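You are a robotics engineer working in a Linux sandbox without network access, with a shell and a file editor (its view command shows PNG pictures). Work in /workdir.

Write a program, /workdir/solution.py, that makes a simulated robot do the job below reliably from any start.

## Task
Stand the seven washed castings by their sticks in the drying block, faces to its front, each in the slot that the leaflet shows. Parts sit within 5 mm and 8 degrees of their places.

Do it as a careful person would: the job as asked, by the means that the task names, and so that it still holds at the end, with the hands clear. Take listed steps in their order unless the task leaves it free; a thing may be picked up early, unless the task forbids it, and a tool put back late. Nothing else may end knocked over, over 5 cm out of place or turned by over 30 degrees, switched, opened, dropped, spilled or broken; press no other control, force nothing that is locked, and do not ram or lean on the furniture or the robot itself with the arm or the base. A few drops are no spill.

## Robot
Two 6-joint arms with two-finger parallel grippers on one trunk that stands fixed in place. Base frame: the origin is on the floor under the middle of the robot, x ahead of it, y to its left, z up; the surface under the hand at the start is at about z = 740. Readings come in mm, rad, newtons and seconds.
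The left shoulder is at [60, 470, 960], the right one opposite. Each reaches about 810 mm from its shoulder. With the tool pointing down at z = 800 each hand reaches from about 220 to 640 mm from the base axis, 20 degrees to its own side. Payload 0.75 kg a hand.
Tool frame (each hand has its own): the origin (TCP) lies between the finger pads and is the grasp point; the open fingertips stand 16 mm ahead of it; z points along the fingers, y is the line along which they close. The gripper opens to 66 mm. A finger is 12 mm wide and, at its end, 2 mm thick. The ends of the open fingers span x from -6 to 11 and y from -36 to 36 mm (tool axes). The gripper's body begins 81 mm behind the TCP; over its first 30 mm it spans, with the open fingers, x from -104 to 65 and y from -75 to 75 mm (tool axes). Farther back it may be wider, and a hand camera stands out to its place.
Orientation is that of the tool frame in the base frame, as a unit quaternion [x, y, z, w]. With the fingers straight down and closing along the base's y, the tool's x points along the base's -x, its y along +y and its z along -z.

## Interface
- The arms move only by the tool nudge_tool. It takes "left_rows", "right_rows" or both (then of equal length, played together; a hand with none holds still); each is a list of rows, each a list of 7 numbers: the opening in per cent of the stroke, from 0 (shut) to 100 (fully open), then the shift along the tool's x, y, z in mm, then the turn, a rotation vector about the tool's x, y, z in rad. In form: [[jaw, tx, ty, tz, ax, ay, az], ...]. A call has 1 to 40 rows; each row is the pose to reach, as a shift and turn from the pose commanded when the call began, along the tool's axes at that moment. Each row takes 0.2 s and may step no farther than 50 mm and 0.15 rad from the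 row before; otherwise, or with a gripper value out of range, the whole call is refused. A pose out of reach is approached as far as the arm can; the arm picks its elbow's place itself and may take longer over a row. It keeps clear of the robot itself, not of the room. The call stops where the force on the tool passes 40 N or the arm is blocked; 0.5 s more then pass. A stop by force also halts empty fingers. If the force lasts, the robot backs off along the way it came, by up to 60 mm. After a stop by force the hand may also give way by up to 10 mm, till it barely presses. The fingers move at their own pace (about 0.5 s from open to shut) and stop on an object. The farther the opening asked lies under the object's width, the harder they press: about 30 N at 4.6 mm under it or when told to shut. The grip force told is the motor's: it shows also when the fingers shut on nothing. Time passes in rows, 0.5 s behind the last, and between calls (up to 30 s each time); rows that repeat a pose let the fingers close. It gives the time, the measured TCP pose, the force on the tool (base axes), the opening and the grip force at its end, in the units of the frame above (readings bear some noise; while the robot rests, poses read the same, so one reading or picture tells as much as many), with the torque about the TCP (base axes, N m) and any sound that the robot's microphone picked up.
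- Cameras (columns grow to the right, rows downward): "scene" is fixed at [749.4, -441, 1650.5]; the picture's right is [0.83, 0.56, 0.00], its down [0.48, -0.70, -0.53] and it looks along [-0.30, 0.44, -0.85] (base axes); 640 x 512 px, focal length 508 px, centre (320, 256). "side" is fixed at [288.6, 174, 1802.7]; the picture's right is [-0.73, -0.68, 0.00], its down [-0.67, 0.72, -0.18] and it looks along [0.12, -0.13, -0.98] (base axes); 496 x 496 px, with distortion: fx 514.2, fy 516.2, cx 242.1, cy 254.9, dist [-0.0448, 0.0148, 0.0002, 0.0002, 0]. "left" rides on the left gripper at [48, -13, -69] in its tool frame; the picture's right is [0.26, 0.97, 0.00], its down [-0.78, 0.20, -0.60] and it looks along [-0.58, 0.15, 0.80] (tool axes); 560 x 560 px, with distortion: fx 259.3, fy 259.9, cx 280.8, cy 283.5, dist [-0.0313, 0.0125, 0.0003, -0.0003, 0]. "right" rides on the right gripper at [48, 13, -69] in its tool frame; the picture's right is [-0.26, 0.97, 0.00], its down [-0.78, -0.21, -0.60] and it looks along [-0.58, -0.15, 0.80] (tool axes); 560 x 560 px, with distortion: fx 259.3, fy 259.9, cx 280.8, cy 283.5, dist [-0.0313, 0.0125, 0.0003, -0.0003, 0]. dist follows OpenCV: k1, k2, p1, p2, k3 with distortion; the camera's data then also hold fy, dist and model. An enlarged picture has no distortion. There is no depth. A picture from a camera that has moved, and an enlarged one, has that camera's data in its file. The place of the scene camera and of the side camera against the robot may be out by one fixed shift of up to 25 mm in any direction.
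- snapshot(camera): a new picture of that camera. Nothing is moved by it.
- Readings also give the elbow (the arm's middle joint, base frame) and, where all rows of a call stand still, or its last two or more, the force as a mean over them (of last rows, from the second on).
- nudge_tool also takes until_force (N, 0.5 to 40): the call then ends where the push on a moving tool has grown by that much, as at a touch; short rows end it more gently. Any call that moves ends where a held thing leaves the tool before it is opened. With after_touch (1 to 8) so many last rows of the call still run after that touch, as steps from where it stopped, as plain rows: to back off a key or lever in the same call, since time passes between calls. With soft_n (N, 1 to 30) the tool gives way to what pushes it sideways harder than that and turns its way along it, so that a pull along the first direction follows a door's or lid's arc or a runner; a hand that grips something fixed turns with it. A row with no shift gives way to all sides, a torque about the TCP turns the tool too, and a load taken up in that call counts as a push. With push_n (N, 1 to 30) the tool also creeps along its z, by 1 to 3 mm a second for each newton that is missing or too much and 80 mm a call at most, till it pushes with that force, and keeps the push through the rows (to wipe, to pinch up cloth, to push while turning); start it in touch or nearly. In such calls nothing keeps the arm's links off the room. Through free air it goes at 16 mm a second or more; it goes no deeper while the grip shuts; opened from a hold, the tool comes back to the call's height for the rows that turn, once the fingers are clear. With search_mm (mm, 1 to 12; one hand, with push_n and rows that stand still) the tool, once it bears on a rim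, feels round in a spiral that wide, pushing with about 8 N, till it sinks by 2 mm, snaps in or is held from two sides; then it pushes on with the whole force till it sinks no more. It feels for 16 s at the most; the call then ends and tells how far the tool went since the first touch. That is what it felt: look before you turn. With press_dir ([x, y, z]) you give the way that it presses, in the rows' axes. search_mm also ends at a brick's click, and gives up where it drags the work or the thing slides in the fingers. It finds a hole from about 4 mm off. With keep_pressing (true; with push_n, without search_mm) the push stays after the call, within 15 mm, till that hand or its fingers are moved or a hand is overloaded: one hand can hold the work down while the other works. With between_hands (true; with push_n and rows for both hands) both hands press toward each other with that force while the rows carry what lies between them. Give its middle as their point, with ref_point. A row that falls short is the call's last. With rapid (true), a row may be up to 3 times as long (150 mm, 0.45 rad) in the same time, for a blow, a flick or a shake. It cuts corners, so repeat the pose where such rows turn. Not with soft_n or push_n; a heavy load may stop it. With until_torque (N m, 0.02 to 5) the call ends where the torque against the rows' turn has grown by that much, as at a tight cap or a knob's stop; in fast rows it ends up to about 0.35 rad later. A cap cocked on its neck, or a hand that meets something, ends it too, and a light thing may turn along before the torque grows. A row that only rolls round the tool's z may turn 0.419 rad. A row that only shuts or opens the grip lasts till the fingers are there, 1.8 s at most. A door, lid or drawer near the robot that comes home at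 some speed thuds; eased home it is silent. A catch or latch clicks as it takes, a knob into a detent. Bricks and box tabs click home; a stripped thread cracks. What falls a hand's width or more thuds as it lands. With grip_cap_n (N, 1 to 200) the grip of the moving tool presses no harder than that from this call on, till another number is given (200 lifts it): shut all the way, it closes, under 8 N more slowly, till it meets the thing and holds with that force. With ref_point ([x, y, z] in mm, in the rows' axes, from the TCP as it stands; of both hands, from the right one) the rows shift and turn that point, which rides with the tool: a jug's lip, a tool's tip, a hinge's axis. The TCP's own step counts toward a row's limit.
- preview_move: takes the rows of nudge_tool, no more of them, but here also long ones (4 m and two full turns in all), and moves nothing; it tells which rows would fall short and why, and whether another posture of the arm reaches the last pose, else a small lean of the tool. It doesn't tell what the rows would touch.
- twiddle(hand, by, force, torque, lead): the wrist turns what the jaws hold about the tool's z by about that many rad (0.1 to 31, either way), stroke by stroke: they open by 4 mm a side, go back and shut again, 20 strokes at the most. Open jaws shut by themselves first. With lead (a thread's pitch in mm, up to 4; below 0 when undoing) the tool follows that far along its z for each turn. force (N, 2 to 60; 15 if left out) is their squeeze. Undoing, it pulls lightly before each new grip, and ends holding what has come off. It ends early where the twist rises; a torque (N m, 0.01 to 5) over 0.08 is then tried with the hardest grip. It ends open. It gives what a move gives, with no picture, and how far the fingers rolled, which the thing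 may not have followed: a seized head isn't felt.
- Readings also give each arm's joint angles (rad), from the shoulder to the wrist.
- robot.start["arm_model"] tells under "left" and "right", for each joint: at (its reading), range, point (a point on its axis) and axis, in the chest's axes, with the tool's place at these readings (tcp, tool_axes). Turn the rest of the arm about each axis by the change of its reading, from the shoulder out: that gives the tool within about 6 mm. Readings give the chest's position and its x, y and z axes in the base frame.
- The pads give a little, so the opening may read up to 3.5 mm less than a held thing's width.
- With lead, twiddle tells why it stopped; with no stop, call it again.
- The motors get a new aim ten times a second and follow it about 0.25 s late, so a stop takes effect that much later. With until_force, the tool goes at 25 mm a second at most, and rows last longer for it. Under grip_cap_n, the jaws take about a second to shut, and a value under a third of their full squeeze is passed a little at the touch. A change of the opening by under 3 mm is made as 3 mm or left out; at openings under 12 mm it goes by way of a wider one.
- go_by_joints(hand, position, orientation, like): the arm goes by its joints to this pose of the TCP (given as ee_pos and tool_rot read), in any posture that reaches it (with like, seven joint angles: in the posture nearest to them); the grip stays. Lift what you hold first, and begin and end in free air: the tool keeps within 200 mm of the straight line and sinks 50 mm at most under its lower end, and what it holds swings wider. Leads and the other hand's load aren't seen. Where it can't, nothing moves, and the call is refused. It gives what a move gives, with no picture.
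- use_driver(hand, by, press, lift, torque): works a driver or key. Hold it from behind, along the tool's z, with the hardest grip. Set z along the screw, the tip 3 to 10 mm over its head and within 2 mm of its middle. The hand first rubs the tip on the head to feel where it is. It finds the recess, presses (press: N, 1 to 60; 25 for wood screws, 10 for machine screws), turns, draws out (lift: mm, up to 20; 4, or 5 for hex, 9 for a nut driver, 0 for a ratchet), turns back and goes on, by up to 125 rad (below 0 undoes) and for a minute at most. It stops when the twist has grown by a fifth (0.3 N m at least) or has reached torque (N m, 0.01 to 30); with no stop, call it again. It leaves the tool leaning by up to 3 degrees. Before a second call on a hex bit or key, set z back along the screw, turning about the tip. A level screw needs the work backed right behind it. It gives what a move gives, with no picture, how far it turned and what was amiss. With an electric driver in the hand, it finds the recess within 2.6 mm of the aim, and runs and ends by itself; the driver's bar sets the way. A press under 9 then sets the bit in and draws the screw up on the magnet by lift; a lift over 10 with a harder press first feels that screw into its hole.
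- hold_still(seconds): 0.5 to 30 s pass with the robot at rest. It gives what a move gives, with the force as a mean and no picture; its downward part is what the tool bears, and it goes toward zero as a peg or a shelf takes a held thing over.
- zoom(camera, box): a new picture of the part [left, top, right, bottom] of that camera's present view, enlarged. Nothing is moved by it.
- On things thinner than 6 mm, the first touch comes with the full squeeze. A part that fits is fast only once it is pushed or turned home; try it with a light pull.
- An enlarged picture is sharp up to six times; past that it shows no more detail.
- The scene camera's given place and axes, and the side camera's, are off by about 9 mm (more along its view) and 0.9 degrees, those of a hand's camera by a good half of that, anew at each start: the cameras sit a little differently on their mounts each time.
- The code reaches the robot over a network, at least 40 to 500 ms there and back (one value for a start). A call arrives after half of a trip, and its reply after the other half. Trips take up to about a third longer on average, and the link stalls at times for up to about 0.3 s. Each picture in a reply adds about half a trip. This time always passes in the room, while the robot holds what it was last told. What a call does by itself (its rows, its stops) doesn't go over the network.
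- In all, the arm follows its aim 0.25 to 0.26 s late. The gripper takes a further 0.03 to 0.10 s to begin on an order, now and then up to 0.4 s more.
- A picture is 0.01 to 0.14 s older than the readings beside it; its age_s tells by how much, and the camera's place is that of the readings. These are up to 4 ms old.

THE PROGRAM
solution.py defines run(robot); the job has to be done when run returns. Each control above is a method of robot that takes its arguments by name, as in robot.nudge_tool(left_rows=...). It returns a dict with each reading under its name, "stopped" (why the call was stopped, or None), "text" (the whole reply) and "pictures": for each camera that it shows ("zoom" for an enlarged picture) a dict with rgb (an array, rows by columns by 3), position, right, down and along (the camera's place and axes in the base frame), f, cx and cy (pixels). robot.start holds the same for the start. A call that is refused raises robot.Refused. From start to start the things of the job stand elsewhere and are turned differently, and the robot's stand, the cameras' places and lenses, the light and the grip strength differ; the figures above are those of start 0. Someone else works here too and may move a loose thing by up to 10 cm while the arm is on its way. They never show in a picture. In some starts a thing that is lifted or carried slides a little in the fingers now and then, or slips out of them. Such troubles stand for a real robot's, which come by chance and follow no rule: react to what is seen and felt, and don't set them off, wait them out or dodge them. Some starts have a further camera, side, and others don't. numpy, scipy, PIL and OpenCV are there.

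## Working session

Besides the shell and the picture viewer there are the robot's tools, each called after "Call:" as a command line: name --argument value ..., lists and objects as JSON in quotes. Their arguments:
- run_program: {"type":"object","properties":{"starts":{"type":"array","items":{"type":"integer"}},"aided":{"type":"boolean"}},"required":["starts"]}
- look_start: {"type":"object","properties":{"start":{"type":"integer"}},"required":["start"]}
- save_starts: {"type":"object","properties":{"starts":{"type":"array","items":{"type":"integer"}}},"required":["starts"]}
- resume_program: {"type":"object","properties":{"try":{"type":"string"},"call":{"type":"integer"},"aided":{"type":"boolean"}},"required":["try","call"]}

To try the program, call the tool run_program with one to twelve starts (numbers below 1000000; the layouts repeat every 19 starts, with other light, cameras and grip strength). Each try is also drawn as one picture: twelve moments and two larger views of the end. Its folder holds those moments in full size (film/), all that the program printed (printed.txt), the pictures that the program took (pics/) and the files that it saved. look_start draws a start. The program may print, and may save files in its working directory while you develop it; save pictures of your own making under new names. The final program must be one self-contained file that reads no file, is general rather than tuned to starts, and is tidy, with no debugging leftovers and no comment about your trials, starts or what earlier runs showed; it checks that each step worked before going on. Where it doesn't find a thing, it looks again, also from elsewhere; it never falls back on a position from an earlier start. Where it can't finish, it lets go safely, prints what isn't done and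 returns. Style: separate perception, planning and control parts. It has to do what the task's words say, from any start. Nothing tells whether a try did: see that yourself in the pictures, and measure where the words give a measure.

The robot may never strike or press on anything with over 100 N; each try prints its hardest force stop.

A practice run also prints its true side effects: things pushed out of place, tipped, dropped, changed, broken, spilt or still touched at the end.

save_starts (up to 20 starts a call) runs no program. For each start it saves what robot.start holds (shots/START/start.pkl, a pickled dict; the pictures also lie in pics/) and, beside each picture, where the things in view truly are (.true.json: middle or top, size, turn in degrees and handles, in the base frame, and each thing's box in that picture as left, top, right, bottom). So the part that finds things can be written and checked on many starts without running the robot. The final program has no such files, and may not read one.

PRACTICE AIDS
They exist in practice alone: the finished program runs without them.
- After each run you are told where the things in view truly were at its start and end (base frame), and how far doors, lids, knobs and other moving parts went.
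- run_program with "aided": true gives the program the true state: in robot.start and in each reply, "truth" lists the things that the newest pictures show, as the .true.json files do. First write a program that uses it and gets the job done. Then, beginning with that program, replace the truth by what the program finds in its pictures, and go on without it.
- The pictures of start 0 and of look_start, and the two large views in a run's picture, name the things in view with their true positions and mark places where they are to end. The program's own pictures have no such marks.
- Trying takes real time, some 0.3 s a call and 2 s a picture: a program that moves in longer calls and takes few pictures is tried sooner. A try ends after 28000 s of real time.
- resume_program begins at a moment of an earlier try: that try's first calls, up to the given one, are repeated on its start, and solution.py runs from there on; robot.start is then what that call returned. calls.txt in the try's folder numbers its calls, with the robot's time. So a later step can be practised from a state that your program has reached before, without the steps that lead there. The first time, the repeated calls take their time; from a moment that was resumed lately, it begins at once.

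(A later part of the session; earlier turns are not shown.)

```bash
cd /workdir && cat src/36_find.py src/38_held.py
```

```text
# ---- finding the castings and the block --------------------------------------------------------------

MAP_STEP = 2.0


def top_map(views, colours, z, centre, half):
    """A map of the plane at height z: +1 where the views show a colour, -1 where they don't, 0 where none looks."""
    corner = np.asarray(centre) - half
    cells = np.moveaxis(np.mgrid[:int(2 * half[0] / MAP_STEP), :int(2 * half[1] / MAP_STEP)], 0, -1)
    points = at_height(corner + MAP_STEP * cells, z)
    total, weights = np.zeros(points.shape[:2] + (len(colours),)), np.full(points.shape[:2], 1e-3)
    for view in views:
        weight = view.sees(points) * unit(view.pose[:3, 3] - points)[..., 2] ** 4
        maps = np.stack([likeness(view, colour) for colour in colours], axis=-1)
        total += weight[..., None] * (2 * view.sample(maps, view.project(points)) - 1)
        weights += weight
    return np.float32(total / weights[..., None]), corner


def stencil(patches, channels, yaw):
    """A pattern that rewards each patch's colour within it and punishes that colour just around it."""
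    turned = [np.asarray(outline) @ turn((0, 0, yaw))[:2, :2].T / MAP_STEP for _, outline, _ in patches]
    corner = np.floor(np.vstack(turned).min(axis=0)) - 5
    size = np.int32(np.vstack(turned).max(axis=0) - corner + 6)
    pattern = np.zeros((*size, channels), np.float32)
    for (channel, _, weight), outline in zip(patches, turned):
        fine = cv2.fillPoly(np.zeros(4 * size, np.float32), [np.int32(4 * (outline - corner)[:, ::-1] + 2)], 1)
        inside = cv2.resize(fine, tuple(size[::-1]), interpolation=cv2.INTER_AREA)
        around = cv2.dilate(inside, np.ones((7, 7))) - cv2.dilate(inside, np.ones((2, 2)))
        pattern[..., channel] += weight / 2 * (inside / inside.sum() - around / around.sum())
    return pattern, corner


def best_match(views, patches, z, centre, half, yaws):
    """The level pose at which patches of (colour, outline, weight) match the views best, and how well (up to 1)."""
    colours = sorted({colour for colour, _, _ in patches})
    patches = [(colours.index(colour), outline, weight) for colour, outline, weight in patches]
    extent = np.linalg.norm(np.vstack([outline for _, outline, _ in patches]), axis=1).max() + 16
    ground, origin = top_map(views, colours, z, centre, np.asarray(half) + extent)
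    best = (-1.0, None)
    for yaw in yaws:
        pattern, corner = stencil(patches, len(colours), yaw)
        scores = cv2.matchTemplate(ground, pattern, cv2.TM_CCORR)
        places = origin + MAP_STEP * (np.moveaxis(np.indices(scores.shape), 0, -1) - corner)
        scores[(np.abs(places - centre) > half).any(axis=-1)] = -1
        cell = np.unravel_index(np.argmax(scores), scores.shape)
        if scores[cell] > best[0]:
            best = (scores[cell], flat(*places[cell], yaw))
    return best


def ground_height(points):
    """The height of the table, the board or a rail under these points."""
    heights = np.where((np.abs(points[:, :2]) < BOARD_HALF).all(axis=1), BOARD_Z, TABLE_Z)
    for outline in rail_outlines():
        heights[((points[:, :2] > outline[0]) & (points[:, :2] < outline[2])).all(axis=1)] = RAIL_Z
    return heights


def resting(casting, pose, shift=0.0):
    """The pose of a casting that lies face up here, tilted as it would come to rest that much farther along its stick."""
    level = flat(*pose[:2, 3], yaw_of(pose))
    under = np.vstack([at_height(along_line(casting.outline, 3.0)[0], STICK_HALF_THICK),
                       at_height(along_line(stick_outline(STICK_LENGTH), 3.0)[0], -STICK_HALF_THICK)])
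    moments = cv2.moments(np.float32(casting.outline))
    balance = 0.88 * moments["m10"] / moments["m00"] + 0.12 * STICK_LENGTH / 2
    height, pitch, roll = linprog([1, balance, 0], -np.c_[np.ones(len(under)), under[:, :2]],
                                  under[:, 2] - ground_height(apply(level, under + (shift, 0, 0))), bounds=(None, None)).x
    return level @ frame((0, 0, height), turn((np.arctan(roll), -np.arctan(pitch), 0)))


def tilt_of(pose):
    return np.arccos(np.clip(pose[2, 2], -1, 1))


def silhouette(outline, bottom, top, step, margin, eye, closed=True):
    """Edge points of a plate's outline as seen from eye: on its top, or at its bottom where its side shows."""
    points, ways = edges_of(outline, top, step, margin, closed)
    points[np.cross(ways, eye - points)[:, 2] < 0, 2] = bottom
    return points, ways


def stick_silhouette(length, eye):
    """Edge points of a stick, closer together at its tip."""
    return joined(silhouette(outline, -STICK_HALF_THICK, STICK_HALF_THICK, step, 0.0, eye, closed=False)
                  for outline, step in ((stick_outline(length), 2.0), (stick_outline(length)[4:-4], 0.45)))


def fit_lying(views, casting, pose, reaches):
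    """Fit a lying casting's outline and its stick's to the views.  Gives its pose and the shares of both that fit."""
    def model(view, points, ways):
        return lambda change: (apply(moved_about(pose, 50, change), points), ways @ pose[:3, :3].T, view.pose)

    groups = []
    for view in views:
        eye = apply(inverse(pose), view.pose[:3, 3])
        outline = silhouette(casting.outline, STICK_HALF_THICK, FACE_Z, 3.0, 0.8, eye)
        groups += [(view, tint(view, casting.colour), 0.3, model(view, *outline)),
                   (view, view.tone * np.float32([0.15, 1, 1]), 0.07, model(view, *stick_silhouette(STICK_CLEAN - 4, eye)))]
    freedom = 0.03 if tilt_of(pose) < 0.2 * DEG and abs(pose[2, 3] - RAIL_Z) < 2 else 1.5
    doubt = spread_of((4, 4, freedom), np.array([freedom, freedom, 4]) * DEG)
    change, _, shares = fit_edges(groups, doubt, reaches, noise=0.25)
    return moved_about(pose, 50, change), np.reshape(shares, (-1, 2)).mean(axis=0)


def fit_casting(views, casting, pose):
    """Refine the pose of a lying casting, trying each way in which it may rest there.  None if it isn't there."""
    for reaches in ((7.0, 3.5, 2.0), (3.0, 1.5, 0.8)):
        starts = []
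        for shift in (0, -5, 5):
            start = resting(casting, pose, shift)
            if all(abs(tilt_of(start) - tilt_of(other)) > 2 * DEG for other in starts):
                starts.append(start)
        fits = [fit_lying(views, casting, start, reaches) for start in starts]
        pose, shares = max(fits, key=lambda fit: fit[1] @ (0.3, 1))
    trace("fit casting", pose[:3, 3].round(1), (turn_vector(pose[:3, :3]) / DEG).round(1), [np.round(f[1], 2) for f in fits])
    return pose if shares[1] > 0.55 else None


def match_casting(views, casting, centre, half, yaws):
    """How well a casting, face up with its stick's tip within half of centre, matches the views at best, and where."""
    patches = [(casting.colour, casting.outline, 0.55), ("stick", stick_outline(STICK_CLEAN), 0.35),
               ("wash", rectangle((casting.stick_top - 9, 0), np.array([8, STICK_HALF_WIDTH])), 0.1)]
    score, pose = best_match(views, patches, RAIL_Z + 3, centre, half, yaws)
    trace("match", casting.name, round(score, 2), pose[:2, 3], round(yaw_of(pose) / DEG))
    return score, resting(casting, pose, -3)


def without_things(view, things):
    """A view in which things, each given by points of its hull, count as unseen."""
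    view = view.at(view.pose)
    view.clear = view.clear.copy()
    for points in things:
        cv2.fillConvexPoly(view.clear, cv2.convexHull(np.int32(view.project(points))), 0)
    return view


def find_castings(views, castings):
    """The poses of those of these castings that the views show lying, the surest taken first."""
    found = {}
    for yaws, least in ((np.arange(-24, 25, 4), 0.58), (np.arange(0, 360, 5), 0.42)):
        matches = {}
        while len(found) < len(castings):
            for casting in set(castings) - set(found) - set(matches):
                matches[casting] = match_casting(views, casting, (0, 0), BOARD_HALF + (110, 80), yaws * DEG)
            casting = max(matches, key=lambda casting: matches[casting][0])
            score, pose = matches.pop(casting)
            if score < least:
                break
            found[casting] = pose
            views = [without_things(view, [apply(pose, at_height(casting.outline, FACE_Z)),
                                           apply(pose, at_height(stick_outline(casting.stick_top), 0.0))]) for view in views]
            matches = {other: match for other, match in matches.items() if np.linalg.norm(match[1][:2, 3] - pose[:2, 3]) > 60}
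    return found


def joined(edges):
    return tuple(np.vstack(column) for column in zip(*edges))


def dot_of(casting):
    return np.add(casting.slot, (0, DOT_OFFSET))


def block_groups(view, block, poses):
    """The groups for fit_edges that show the block; poses(change) gives the block's pose and the camera's."""
    eye, top = apply(inverse(block), view.pose[:3, 3]), BLOCK_Z + MARK_THICKNESS
    frames = joined(silhouette(rectangle(casting.slot, SLOT_FRAME_HALF), BLOCK_Z, top, 1.2, 0.8, eye) for casting in CASTINGS)
    dots = joined(edges_of(circle(dot_of(casting), DOT_RADIUS / np.cos(np.pi / 28), count=29), top, 9.0, closed=False)
                  for casting in CASTINGS)
    rim = edges_of(rectangle((0, 0), BLOCK_HALF), BLOCK_Z, 5.0, 3.0)

    def model(points, ways):
        shown = view.sees(apply(block, points))

        def edges(change):
            pose, camera = poses(change)
            return apply(pose, points[shown]), ways[shown] @ pose[:3, :3].T, camera
        return edges if shown.sum() > 8 else None

    groups = [(view, -view.rgb[..., 0], 10, model(*frames)), (view, view.rgb, 15, model(*dots)), (view, view.rgb, 15, model(*rim))]
    return [group for group in groups if group[3] is not None]


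def search_block_marks(view, block, reach):
    """The shift of the camera, within reach (x, y, z), at which the slots' frames and dots best cover their colours."""
    marks = []
    for casting in CASTINGS:
        ring = [along_line(rectangle(casting.slot, SLOT_FRAME_HALF + out), 12.0)[0] for out in (-1.3, 2.5)]
        marks += [("frame", *ring), (casting.colour + " dot", *(circle(dot_of(casting), r, count=7)[1:] for r in (4.5, 10.0)))]
    maps = {colour: likeness(view, colour) * view.clear for colour in {"block", *(mark[0] for mark in marks)}}

    def scores(shifts):
        def cover(colour, points):
            return view.sample(maps[colour], view.project(apply(block, at_height(points, BLOCK_Z)) - shifts[:, None])).mean(axis=1)
        return sum(cover(colour, inside) * cover("block", around) for colour, inside, around in marks)

    best = np.zeros(3)
    for half, step in ((np.asarray(reach), np.array([3.0, 2.5, 1.5])), (np.full(3, 3.0), np.full(3, 0.6))):
        shifts = best + np.array(list(itertools.product(*(np.arange(-h, h + s, s) for h, s in zip(half, step)))))
        found = scores(shifts)
        best = shifts[np.argmax(found)]
    trace("block marks", best, found.max())
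    return best if found.max() > 0.9 else None


def locate_at_block(view, block, doubt):
    """The camera's pose from the marks on the block, and its covariance.  doubt is that of the view's own pose."""
    start = view.pose
    if np.sqrt(np.diag(doubt)[:3].max()) > 1.5:
        shift = search_block_marks(view, block, np.clip(5 * np.sqrt(np.diag(doubt)[:3]), 6, 22))
        if shift is None:
            return None
        start = nudged(start, np.r_[shift, 0, 0, 0])
    groups = block_groups(view.at(start), block, lambda change: (block, nudged(start, change)))
    if len(groups) < 2:
        return None
    change, spread, shares = fit_edges(groups, 4 * doubt + spread_of(1.0, 0.3 * DEG), (3.0, 2.0, 1.2, 0.7, 0.5), noise=0.12)
    trace("block shares", np.round(shares, 2))
    return (nudged(start, change), 9 * spread) if np.mean(shares[:2]) > 0.35 else None


def match_block(views, centre, half, yaws):
    """The block's rough pose, or None."""
    patches = [("block", rectangle((0, 0), BLOCK_HALF), 0.6)]
    patches += [("block", rectangle(casting.slot, SLOT_FRAME_HALF), -0.03) for casting in CASTINGS]
    patches += [("brick", circle(dot_of(casting), DOT_RADIUS), 0.06)
                for casting in CASTINGS if casting.colour == "brick"]
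    score, pose = best_match(views, patches, BLOCK_Z, centre, half, yaws)
    trace("match block", score)
    return pose if score > 0.2 else None


def find_block(views, centre, half, yaws):
    """The block's pose from views whose own poses are known, or None."""
    pose = match_block(views, centre, half, yaws)
    if pose is None:
        return None
    groups = [group for view in views for group in block_groups(view, pose, lambda c, view=view: (nudged(pose, c), view.pose))]
    if not groups:
        return None
    change, _, shares = fit_edges(groups, spread_of((5, 5, 0.05), np.array([1e-3, 1e-3, 2]) * DEG), (5.0, 2.5, 1.5), noise=0.5)
    trace("block shares", np.round(shares, 2))
    return nudged(pose, change) if np.mean(shares) > 0.4 else None


# ---- the casting in the hand and in its slot -----------------------------------------------------------

HOLD_DOUBT = spread_of((2.0, 1.0, 0.5), np.array([0.5, 2.0, 1.5]) * DEG)


def gripped_at(held):
    """How far from its tip the pads hold a stick; held is the casting's pose in the tool frame."""
    return apply(inverse(held), PAD)[0]


def between_pads(held):
    """A stick's pose in the tool frame once the closing pads have centred it and turned it square."""
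    along = gripped_at(held)
    point = apply(held, (along, 0, 0)) * (1, 0, 1)
    return frame(point, pointing((0, 0, 0), lean_of(held))[:3, :3].T) @ frame((-along, 0, 0))


def moved_about(pose, along, change):
    """A casting's pose after a change, in its own axes, about a point that far along its stick."""
    return pose @ frame((along, 0, 0)) @ nudged(np.eye(4), change) @ frame((-along, 0, 0))


def fit_held(view, held, doubt, reaches):
    """Refine a casting's pose in the tool frame from a view, in that frame, of its stick.  None if it isn't there."""
    along = gripped_at(held)
    points, ways = stick_silhouette(along - 4, apply(inverse(held), view.pose[:3, 3]))
    shafts = points[:, 0] > 2 * STICK_HALF_WIDTH

    def model(chosen):
        def edges(change):
            pose = moved_about(held, along, change)
            return apply(pose, points[chosen]), ways[chosen] @ pose[:3, :3].T, view.pose
        return edges

    groups = [(view, view.rgb, 8, model(chosen)) for chosen in (shafts, ~shafts)]
    change, _, shares = fit_edges(groups, doubt, reaches, noise=0.06)
    trace("held", (change * [1, 1, 1, 57.3, 57.3, 57.3]).round(2), np.round(shares, 2))
    return moved_about(held, along, change) if shares[0] > 0.55 and shares[1] > 0.4 else None


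def search_held(view, held):
    """The rough pose of a stick that has slid along itself or swung about the pads, or None."""
    along = gripped_at(held)
    gain = cv2.resize((2 * likeness(view, "held stick") - 1), None, fx=0.5, fy=0.5, interpolation=cv2.INTER_AREA)

    def overlap(tried):
        pose = moved_about(held, along, np.r_[0, 0, 0, 0, tried[1], 0]) @ frame((tried[0], 0, 0))
        outline = stick_outline(min(STICK_CLEAN, along - tried[0]))
        corners = np.vstack([at_height(outline, z) for z in (-STICK_HALF_THICK, STICK_HALF_THICK)])
        hull = cv2.convexHull(np.int32(8 * view.project(apply(pose, corners))))
        inside = cv2.fillConvexPoly(np.zeros(gain.shape, np.uint8), hull, 1, shift=4)
        return cv2.sumElems(cv2.bitwise_and(gain, gain, mask=inside))[0], inside.sum(), pose

    best = np.zeros(2)
    for slides, swings in ((np.arange(-30, 31, 3.0), np.arange(-60, 131, 3.0)), (np.arange(-3, 3.1, 0.5), np.arange(-4, 4.1, 0.5))):
        best = max((best + (slide, swing * DEG) for slide in slides for swing in swings if best[0] + slide < along - 12),
                   key=lambda tried: overlap(tried)[0])
    total, area, pose = overlap(best)
    trace("search held", best[0], best[1] / DEG, total, area)
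    return pose if total > 0.3 * area and area > 60 else None


def fit_shaft(view, pose, low, high):
    """Refine a casting's pose from its stick's sides, between these distances from the tip.  None if they aren't there."""
    points, ways = stick_silhouette(high, apply(inverse(pose), view.pose[:3, 3]))
    points, ways = points[points[:, 0] > low], ways[points[:, 0] > low]

    def edges(change):
        moved = moved_about(pose, high, change)
        return apply(moved, points), ways @ moved[:3, :3].T, view.pose

    doubt = spread_of((0.01, 1.0, 1.0), np.array([0.5, 2.5, 2.0]) * DEG)
    change, _, shares = fit_edges([(view, view.rgb, 8, edges)], doubt, (2.0, 1.0, 0.5, 0.3), noise=0.06)
    trace("shaft", (change * [1, 1, 1, 57.3, 57.3, 57.3]).round(2), np.round(shares, 2))
    return moved_about(pose, high, change) if shares[0] > 0.5 else None


def fit_standing(view, casting, pose):
    """Refine the pose of a casting that stands in its slot from its outline.  Gives None if it isn't there."""
    eye = apply(inverse(pose), view.pose[:3, 3])
    shaft = stick_silhouette(casting.stick_top - 2, eye)
    shapes = (silhouette(casting.outline, STICK_HALF_THICK, FACE_Z, 2.5, 0.8, eye),
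              tuple(column[shaft[0][:, 0] > SLOT_DEPTH + 4] for column in shaft))

    def model(points, ways):
        def edges(change):
            moved = moved_about(pose, SLOT_DEPTH, change)
            return apply(moved, points), ways @ moved[:3, :3].T, view.pose
        return edges

    doubt = spread_of((5.0, 2.0, 1.5), np.array([2.0, 1.5, 2.0]) * DEG)
    change, _, shares = fit_edges([(view, view.rgb, 15, model(*edges)) for edges in shapes], doubt, (6.0, 3.0, 1.5, 1.0), noise=0.4)
    trace("standing", (change * [1, 1, 1, 57.3, 57.3, 57.3]).round(2), np.round(shares, 2))
    return moved_about(pose, SLOT_DEPTH, change) if min(shares) > 0.5 else None
```

```bash
cd /workdir && cat src/40_chain.py src/45_room.py src/50_plan.py
```

```text
# ======================================================================================================
# Planning
# ======================================================================================================

GRIP_OPENING = 24.0
TIP_CLEARANCE = 2.5
SHALLOWEST_GRIP = 13.5
STANDING_GRIP = (41.0, 63.0)
SPARE_REACH = 8.0
HOVER = 110.0
FIRST_LOOK = (32.0, 35.0)
REST_REACH = 104.0
RELAY_COST = 4.0


class Chain:
    """An arm's six joints, in the robot's base frame.  With all of them at zero the arm points straight up."""
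    USED = [0, 1, 3, 4, 5, 6]

    def __init__(self, model, chest):
        self.limits = np.array(model["range"], float)[self.USED]
        self.points = np.array(model["point"], float)[self.USED] + chest
        self.axes = unit(np.array(model["axis"], float)[self.USED])
        u, _, vt = np.linalg.svd(np.transpose(model["tool_axes"]))
        self.tool = frame(np.add(model["tcp"], chest), u @ vt)
        self.tool, self.points, self.axes = self.forward(-np.array(model["at"])[self.USED])
        self.upper, self.fore = self.points[2] - self.points[1], self.points[4] - self.points[2]
        self.hand = np.linalg.norm(self.tool[:3, 3] - self.points[4])
        self.reach = np.linalg.norm(self.upper) + np.linalg.norm(self.fore)

    def forward(self, joints):
        """The tool's pose, and a point and the direction of each joint's axis."""
        pose, points, axes = np.eye(4), [], []
        for point, axis, angle in zip(self.points, self.axes, joints):
            points.append(apply(pose, point))
            axes.append(pose[:3, :3] @ axis)
            rotation = turn(axis * angle)
            pose = pose @ frame(point - rotation @ point, rotation)
        return pose @ self.tool, np.array(points), np.array(axes)

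    def pose(self, joints):
        return self.forward(joints)[0]

    def jacobian(self, joints):
        pose, points, axes = self.forward(joints)
        return pose, np.vstack([np.cross(axes, pose[:3, 3] - points).T, axes.T])

    def polish(self, target, joints):
        for _ in range(8):
            pose, jacobian = self.jacobian(joints)
            step = np.linalg.lstsq(jacobian, difference(target, pose), rcond=1e-6)[0]
            joints = joints + step * min(1.0, 0.3 / max(np.abs(step).max(), 1e-9))
            if np.abs(step).max() < 1e-4:
                break
        return joints

    def spare_reach(self, target):
        """How much farther from the shoulder the wrist could be."""
        return self.reach - np.linalg.norm(target[:3, 3] - self.hand * target[:3, 2] - self.points[1])

    def solve(self, target):
        """The joints, with the elbow up and the wrist bent forward, that put the tool at target; or None."""
        wrist = target[:3, 3] - self.hand * target[:3, 2] - self.points[1]
        upper, fore, span = (np.linalg.norm(v) for v in (self.upper, self.fore, wrist))
        if not 150 < span < upper + fore - 2:
            return None
        heading, pitch = np.arctan2(wrist[1], wrist[0]), np.arctan2(np.hypot(*wrist[:2]), wrist[2])
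        shoulder = pitch - np.arccos((upper ** 2 + span ** 2 - fore ** 2) / (2 * upper * span)) - np.arctan2(*self.upper[::2])
        forearm = pitch + np.arccos((fore ** 2 + span ** 2 - upper ** 2) / (2 * fore * span))
        rest = (turn((0, 0, heading)) @ turn((0, forearm, 0))).T @ target[:3, :3]
        joints = np.array([heading, shoulder, forearm - shoulder, np.arctan2(rest[1, 2], rest[0, 2]),
                           np.arccos(np.clip(rest[2, 2], -1, 1)), np.arctan2(rest[2, 1], -rest[2, 0])])
        joints = self.polish(target, joints * self.axes[:, 1:].sum(axis=1).round())
        within = (joints > self.limits[:, 0] + 0.03) & (joints < self.limits[:, 1] - 0.03)
        return joints if within.all() and joints[4] > 0.15 else None


def paced(chain, path, pace):
    """A path of joints cut into rows of at most pace mm and a matching turn, with a soft start and end."""
    path = np.array(path)
    poses = [chain.pose(joints) for joints in path]
    lengths = [max(np.linalg.norm(b[:3, 3] - a[:3, 3]), 330 * np.linalg.norm(difference(b, a)[3:]), 330 * np.abs(q - p).max(), 1e-6)
               for a, b, p, q in zip(poses, poses[1:], path, path[1:])]
    marks = np.r_[0, np.cumsum(lengths)]
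    count = int(np.ceil(marks[-1] / pace)) + (2 if marks[-1] > pace else 0)
    speeds = np.minimum(np.minimum(np.arange(count), np.arange(count)[::-1]) + 1, 3)
    stops = marks[-1] * np.cumsum(speeds) / speeds.sum()
    return list(np.column_stack([np.interp(stops, marks, column) for column in path.T]))


def pointing(position, lean=0.0, yaw=0.0):
    """A tool pose with the fingers down and closing along y; with a lean they point back, towards the robot."""
    return frame(position, turn((0, 0, yaw)) @ turn((0, lean, 0)) @ np.diag([-1.0, 1.0, -1.0]))


def standing(block, casting, height=-SLOT_DEPTH, before=0.0):
    """A casting's pose with the face to the block's front and the stick's tip that high over, and before, its slot."""
    return block @ frame((casting.slot[0] - before, casting.slot[1], BLOCK_Z + height), turn((0, -np.pi / 2, 0)))


def lean_of(held):
    """The tool's lean at which a casting that is held like this lies level."""
    return np.arctan2(-held[2, 0], -held[0, 0])


def grip_pose(pose, along, lean, pad=PAD):
    """The tool's pose that pinches a lying stick's edges that far from its tip, with the fingertips off the board."""
    tool = pose @ pointing((along, 0, 0), lean) @ frame(-pad)
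    tips = np.vstack([on_finger(FINGER_OUTLINE, GRIP_OPENING, side) for side in (1, -1)])
    too_low = max(0.0, BOARD_Z + TIP_CLEARANCE - apply(tool, tips)[:, 2].min())
    return tool @ frame((0, 0, too_low / tool[2, 2]))


def backed(tool, height):
    """The tool's pose on its way up from a stick: it draws back towards the stick's tip as it rises."""
    back = unit(np.cross((0, 0, 1), tool[:3, 1]))
    return nudged(tool, np.r_[0.55 * max(0.0, height - 18) * back + (0, 0, height), 0, 0, 0])


def line_between(*poses):
    """Poses, close together, on the straight lines through these."""
    line = []
    for start, end in zip(poses, poses[1:]):
        change = difference(end, start)
        count = int(max(np.linalg.norm(change[:3]) / 20, np.linalg.norm(change[3:]) / 0.12)) + 1
        line += [nudged(start, change * (k + 1) / count) for k in range(count)]
    return line


class Piece:
    """A convex part of the hand or its load, and the room that it needs."""

    def __init__(self, corners, room):
        hull = ConvexHull(corners)
        self.corners, self.room = hull.points[hull.vertices], room
        self.planes = np.unique(hull.equations.round(4), axis=0)

    def gap(self, points):
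        return (points @ self.planes[:, :3].T + self.planes[:, 3]).max(axis=1).min(initial=np.inf) - self.room


@functools.lru_cache(None)
def hand_pieces(opening):
    def corners(sections):
        return np.array([(x, y, z) for z, *spans in sections for x in spans[:2] for y in spans[2:]], float)
    return ([Piece(on_finger(corners(sections), opening, side), room) for room, sections in FINGER_PIECES for side in (1, -1)]
            + [Piece(corners(sections), room) for room, sections in HAND_PIECES])


@functools.lru_cache(None)
def casting_points(casting):
    """Points on a casting's outline, at its back and its face, and then on its stick."""
    outline = along_line(casting.outline, 5.0)[0]
    return (np.vstack([at_height(outline, z) for z in (STICK_HALF_THICK, FACE_Z)]),
            at_height(along_line(rectangle((STICK_LENGTH / 2, 0), np.array([STICK_LENGTH / 2, STICK_HALF_WIDTH])), 4.0)[0], 0.0))


def load_piece(casting, held):
    return Piece(apply(held, np.vstack(casting_points(casting))), 0.0)


@functools.lru_cache(None)
def fixed_points():
    """Points on the rails, and on the block in its own frame."""
    rails = np.vstack([at_height(along_line(outline, 4.0)[0], RAIL_Z) for outline in rail_outlines()])
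    rings = [(0, 0), (0, 13), (0, 26), (13, 0), (26, 0), (39, 0)]
    return rails, np.vstack([at_height(along_line(rectangle((0, 0), BLOCK_HALF - inset), 7.0)[0], BLOCK_Z - depth)
                             for inset, depth in rings])


@dataclass
class Scene:
    """Where the block and the castings are, as far as known, and which of the castings stand in their slots."""
    block: np.ndarray
    poses: dict
    done: frozenset = frozenset()

    def with_pose(self, casting, pose):
        return Scene(self.block, {**self.poses, casting: pose}, self.done - {casting})

    def with_standing(self, casting):
        return Scene(self.block, {**self.poses, casting: standing(self.block, casting)}, self.done | {casting})

    def without(self, casting):
        return Scene(self.block, {c: pose for c, pose in self.poses.items() if c != casting}, self.done - {casting})

    def due(self):
        """The castings of the leaflet's present step that don't stand yet."""
        left = [casting for casting in CASTINGS if casting not in self.done]
        return [casting for casting in left if casting.step == left[0].step]

    def obstacles(self):
        rails, block = fixed_points()
        return np.vstack([rails, apply(self.block, block),
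                          *(apply(pose, np.vstack(casting_points(casting))) for casting, pose in self.poses.items())])


def spare_room(arm, tool, pieces, obstacles):
    """How much more room than they need the pieces have, with the tool at this pose."""
    near = apply(inverse(tool), obstacles[np.abs(obstacles[:, 1] - tool[1, 3]) < 170])
    corners = apply(tool, np.vstack([piece.corners for piece in pieces]))
    rooms = np.concatenate([np.full(len(piece.corners), piece.room) for piece in pieces])
    in_base = apply(inverse(arm.base()), corners)
    over_stand = np.maximum(in_base[:, 0] - STAND_X, in_base[:, 2] - STAND_Z)
    return min((np.minimum(corners[:, 2] - BOARD_Z, over_stand) - rooms).min(), *(piece.gap(near) for piece in pieces))


def passable(arm, tools, pieces, obstacles):
    """Whether the arm reaches all these poses with room for its hand."""
    return (all(arm.spare_reach(tool) > SPARE_REACH for tool in tools)
            and all(spare_room(arm, tool, pieces, obstacles) > 0 for tool in tools)
            and all(arm.solve(tool) is not None for tool in tools))


def route(arm, goal, pieces, obstacles):
    """A way to the goal, straight or over the things in between; None if there is none."""
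    start = arm.pose()
    wanted = min(15.0, *(spare_room(arm, tool, pieces, obstacles) - 3 for tool in (start, goal)))
    for height, back in itertools.product((0, 40, 90, 150), (0, 50)):
        detour = np.r_[-back, 0, height, 0, 0, 0]
        line = line_between(start, nudged(start, detour), nudged(goal, detour), goal)
        if all(spare_room(arm, tool, pieces, obstacles) > wanted and arm.solve(tool) is not None for tool in line):
            return line
    return None


# ---- choosing the next move --------------------------------------------------------------------------

@dataclass
class Move:
    """An arm takes a casting by its stick and puts it in its slot or, given a rest, down on the rails."""
    arm: "Arm"
    casting: Casting
    along: float
    lean: float
    cost: float
    rest: np.ndarray = None

    def tool(self, pose):
        return grip_pose(pose, self.along, self.lean)


def grips(arms, casting, pose, alongs, leans):
    """The grips within reach, the best first: near the first along and lean, deep between the pads, not at full stretch."""
    moves = []
    for along, lean in itertools.product(alongs, np.array(leans) * DEG):
        tool = grip_pose(pose, along, lean)
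        depth = apply(inverse(tool) @ pose, (along, 0, 0))[2]
        cost = ((along - alongs[0]) / (alongs[1] - alongs[0])) ** 2 + ((lean - leans[0] * DEG) / (leans[1] - leans[0]) / DEG) ** 2 / 2 + (depth - PAD[2]) / 2
        for arm in arms:
            spare = arm.spare_reach(tool)
            if spare > SPARE_REACH and depth < SHALLOWEST_GRIP:
                moves.append(Move(arm, casting, along, lean, cost + max(0.0, 25 - spare) / 15))
    return sorted(moves, key=lambda move: move.cost)


def can_come_down(scene, arm, casting, tool, pose):
    """Whether the hand can come down to this pose, at the stick of a casting that lies at pose, and go up again."""
    obstacles = np.vstack([scene.obstacles, apply(pose, casting_points(casting)[0])])
    return passable(arm, [backed(tool, height) for height in (0, 18, 45, 75, HOVER)], hand_pieces(GRIP_OPENING), obstacles)


def can_stand(scene, arm, casting, held):
    """Whether the arm can stand a casting that it holds like this in its slot."""
    tools = [standing(scene.block, casting, *stage) @ inverse(held) for stage in ((-SLOT_DEPTH, 0), (10, 0), FIRST_LOOK)]
    return (STANDING_GRIP[0] < gripped_at(held) < STANDING_GRIP[1] and -np.sin(38 * DEG) < held[2, 0] < 0
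            and passable(arm, tools, hand_pieces(GRIP_OPENING), scene.obstacles))


def direct_move(scene, arms, casting, pose, alongs=(50, 45, 55, 60), leans=(25, 21, 17, 13, 29)):
    """The best move that takes a casting from this pose straight to its slot, or None."""
    return next((move for move in grips(arms, casting, pose, alongs, leans)
                 if can_stand(scene, move.arm, casting, inverse(move.tool(pose)) @ pose)
                 and can_come_down(scene, move.arm, casting, move.tool(pose), pose)), None)


def free_rests(scene, casting, near_y, yaws=(0, 12, -12, 22, -22)):
    """The poses at which a casting can lie on the rails, each with a cost: small if straight and clear of other things."""
    others = at_height(scene.obstacles[len(fixed_points()[0]):, :2], RAIL_Z + FACE_Z / 2)
    body, rests = load_piece(casting, np.eye(4)), []
    for (near, far, right, left), yaw in itertools.product(RAILS, np.array(yaws) * DEG):
        for y in np.arange(right + 10, left - 9, 10.0):
            pose = flat(far, y, yaw, RAIL_Z + STICK_HALF_THICK) @ frame((-REST_REACH, 0, 0))
            inside = min(y - right, left - y, pose[1, 3] - right, left - pose[1, 3], 25.0)
            if inside > 8:
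                gap = min(25.0, body.gap(apply(inverse(pose), others[np.abs(others[:, 1] - y) < 110]) * (1, 1, 0)))
                if gap > 7:
                    rests.append((abs(yaw) / (15 * DEG) + (25 - gap) / 10 + (25 - inside) / 20 + abs(y - near_y) / 800, pose))
    return rests


def useful_rests(scene, arms, casting, rests):
    """Those rests from which a casting can go straight to its slot, the best first, with their costs raised by that move's."""
    level = flat(0, 0, 0, RAIL_Z + STICK_HALF_THICK)
    options = []
    for arm, (along, lean) in itertools.product(arms, ((50, 25), (50, 21), (50, 17), (45, 17), (45, 13))):
        tool = inverse(level) @ grip_pose(level, along, lean * DEG)
        if can_stand(scene, arm, casting, inverse(tool)):
            spares = [arm.spare_reach(pose @ tool) for _, pose in rests]
            options += [(cost + (25 - lean) ** 2 / 32 + max(0.0, 30 - spare) / 15, arm, pose, pose @ tool)
                        for (cost, pose), spare in zip(rests, spares) if spare > SPARE_REACH + 5]
    for cost, arm, pose, tool in sorted(options, key=lambda option: option[0]):
        if can_come_down(scene, arm, casting, tool, pose):
            yield cost, pose


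def carrying_move(scene, arms, casting, pose, rests):
    """The move that takes a casting from this pose to the first of these (cost, rest) that it can reach, or None."""
    moves = grips(arms, casting, pose, (50, 34, 58, 42, 26), (10, 25, 0, -10, -20, -30))
    checked = functools.lru_cache(None)(lambda k: can_come_down(scene, moves[k].arm, casting, moves[k].tool(pose), pose))
    for cost, rest in itertools.islice(rests, 40):
        for k, move in enumerate(moves):
            if checked(k) and can_come_down(scene, move.arm, casting, move.tool(rest), rest):
                return replace(move, cost=RELAY_COST + move.cost / 2 + cost, rest=rest)
    return None


def way_down(scene, arms, arm, casting, held, rest=None):
    """Where, and with which pose of the tool, an arm can lay down a casting that it holds like this; or None."""
    rests = sorted(free_rests(scene, casting, arm.pose()[1, 3], yaws=(0,)), key=lambda rated: rated[0])
    choices = itertools.chain([] if rest is None else [(0, rest)], useful_rests(scene, arms, casting, rests), rests)
    along, level = gripped_at(held), np.clip(lean_of(held), -40 * DEG, 30 * DEG)
    for (_, pose), tilt in itertools.product(choices, (0, -10, 10, -20)):
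        tool = grip_pose(pose, along, level + tilt * DEG, apply(held, (along, 0, 0)))
        if can_come_down(scene, arm, casting, tool, pose):
            return pose, tool
    return None


def best_move(scene, arms, casting):
    """The move that brings a casting to its slot, or that leaves it ready for that; None if there is none."""
    pose, others = scene.poses[casting], scene.without(casting)
    moves = [direct_move(others, arms, casting, pose)]
    if moves[0] is None or moves[0].cost > RELAY_COST + 1:
        moves.append(carrying_move(others, arms, casting, pose, useful_rests(others, arms, casting, free_rests(others, casting, pose[1, 3]))))
    return min(filter(None, moves), key=lambda move: move.cost, default=None)


def room_making_move(scene, arms, due):
    """A move along the rails after which some casting can be brought to its slot, or None."""
    for casting in due:
        others = scene.without(casting)
        for rest in free_rests(others, casting, 0.0, yaws=(0,))[::2]:
            move = carrying_move(others, arms, casting, scene.poses[casting], [rest])
            if move and any(best_move(scene.with_pose(casting, move.rest), arms, other) for other in due):
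                return move
    return None


def next_move(scene, arms):
    """The first move of the cheapest order in which the castings of the leaflet's present step can be stood up."""
    due = [casting for casting in scene.due() if casting in scene.poses]

    @functools.lru_cache(None)
    def cheapest(left):
        after = functools.reduce(Scene.with_standing, set(due) - left, scene)
        best = (100.0 * len(left), None)
        for move in sorted(filter(None, (best_move(after, arms, casting) for casting in due if casting in left)),
                           key=lambda move: move.cost):
            if move.cost < best[0] - 1 and move.cost + cheapest(left - {move.casting})[0] < best[0] - 1:
                best = (move.cost + cheapest(left - {move.casting})[0], move)
        return best

    return cheapest(frozenset(due))[1] or room_making_move(scene, arms, due)
```

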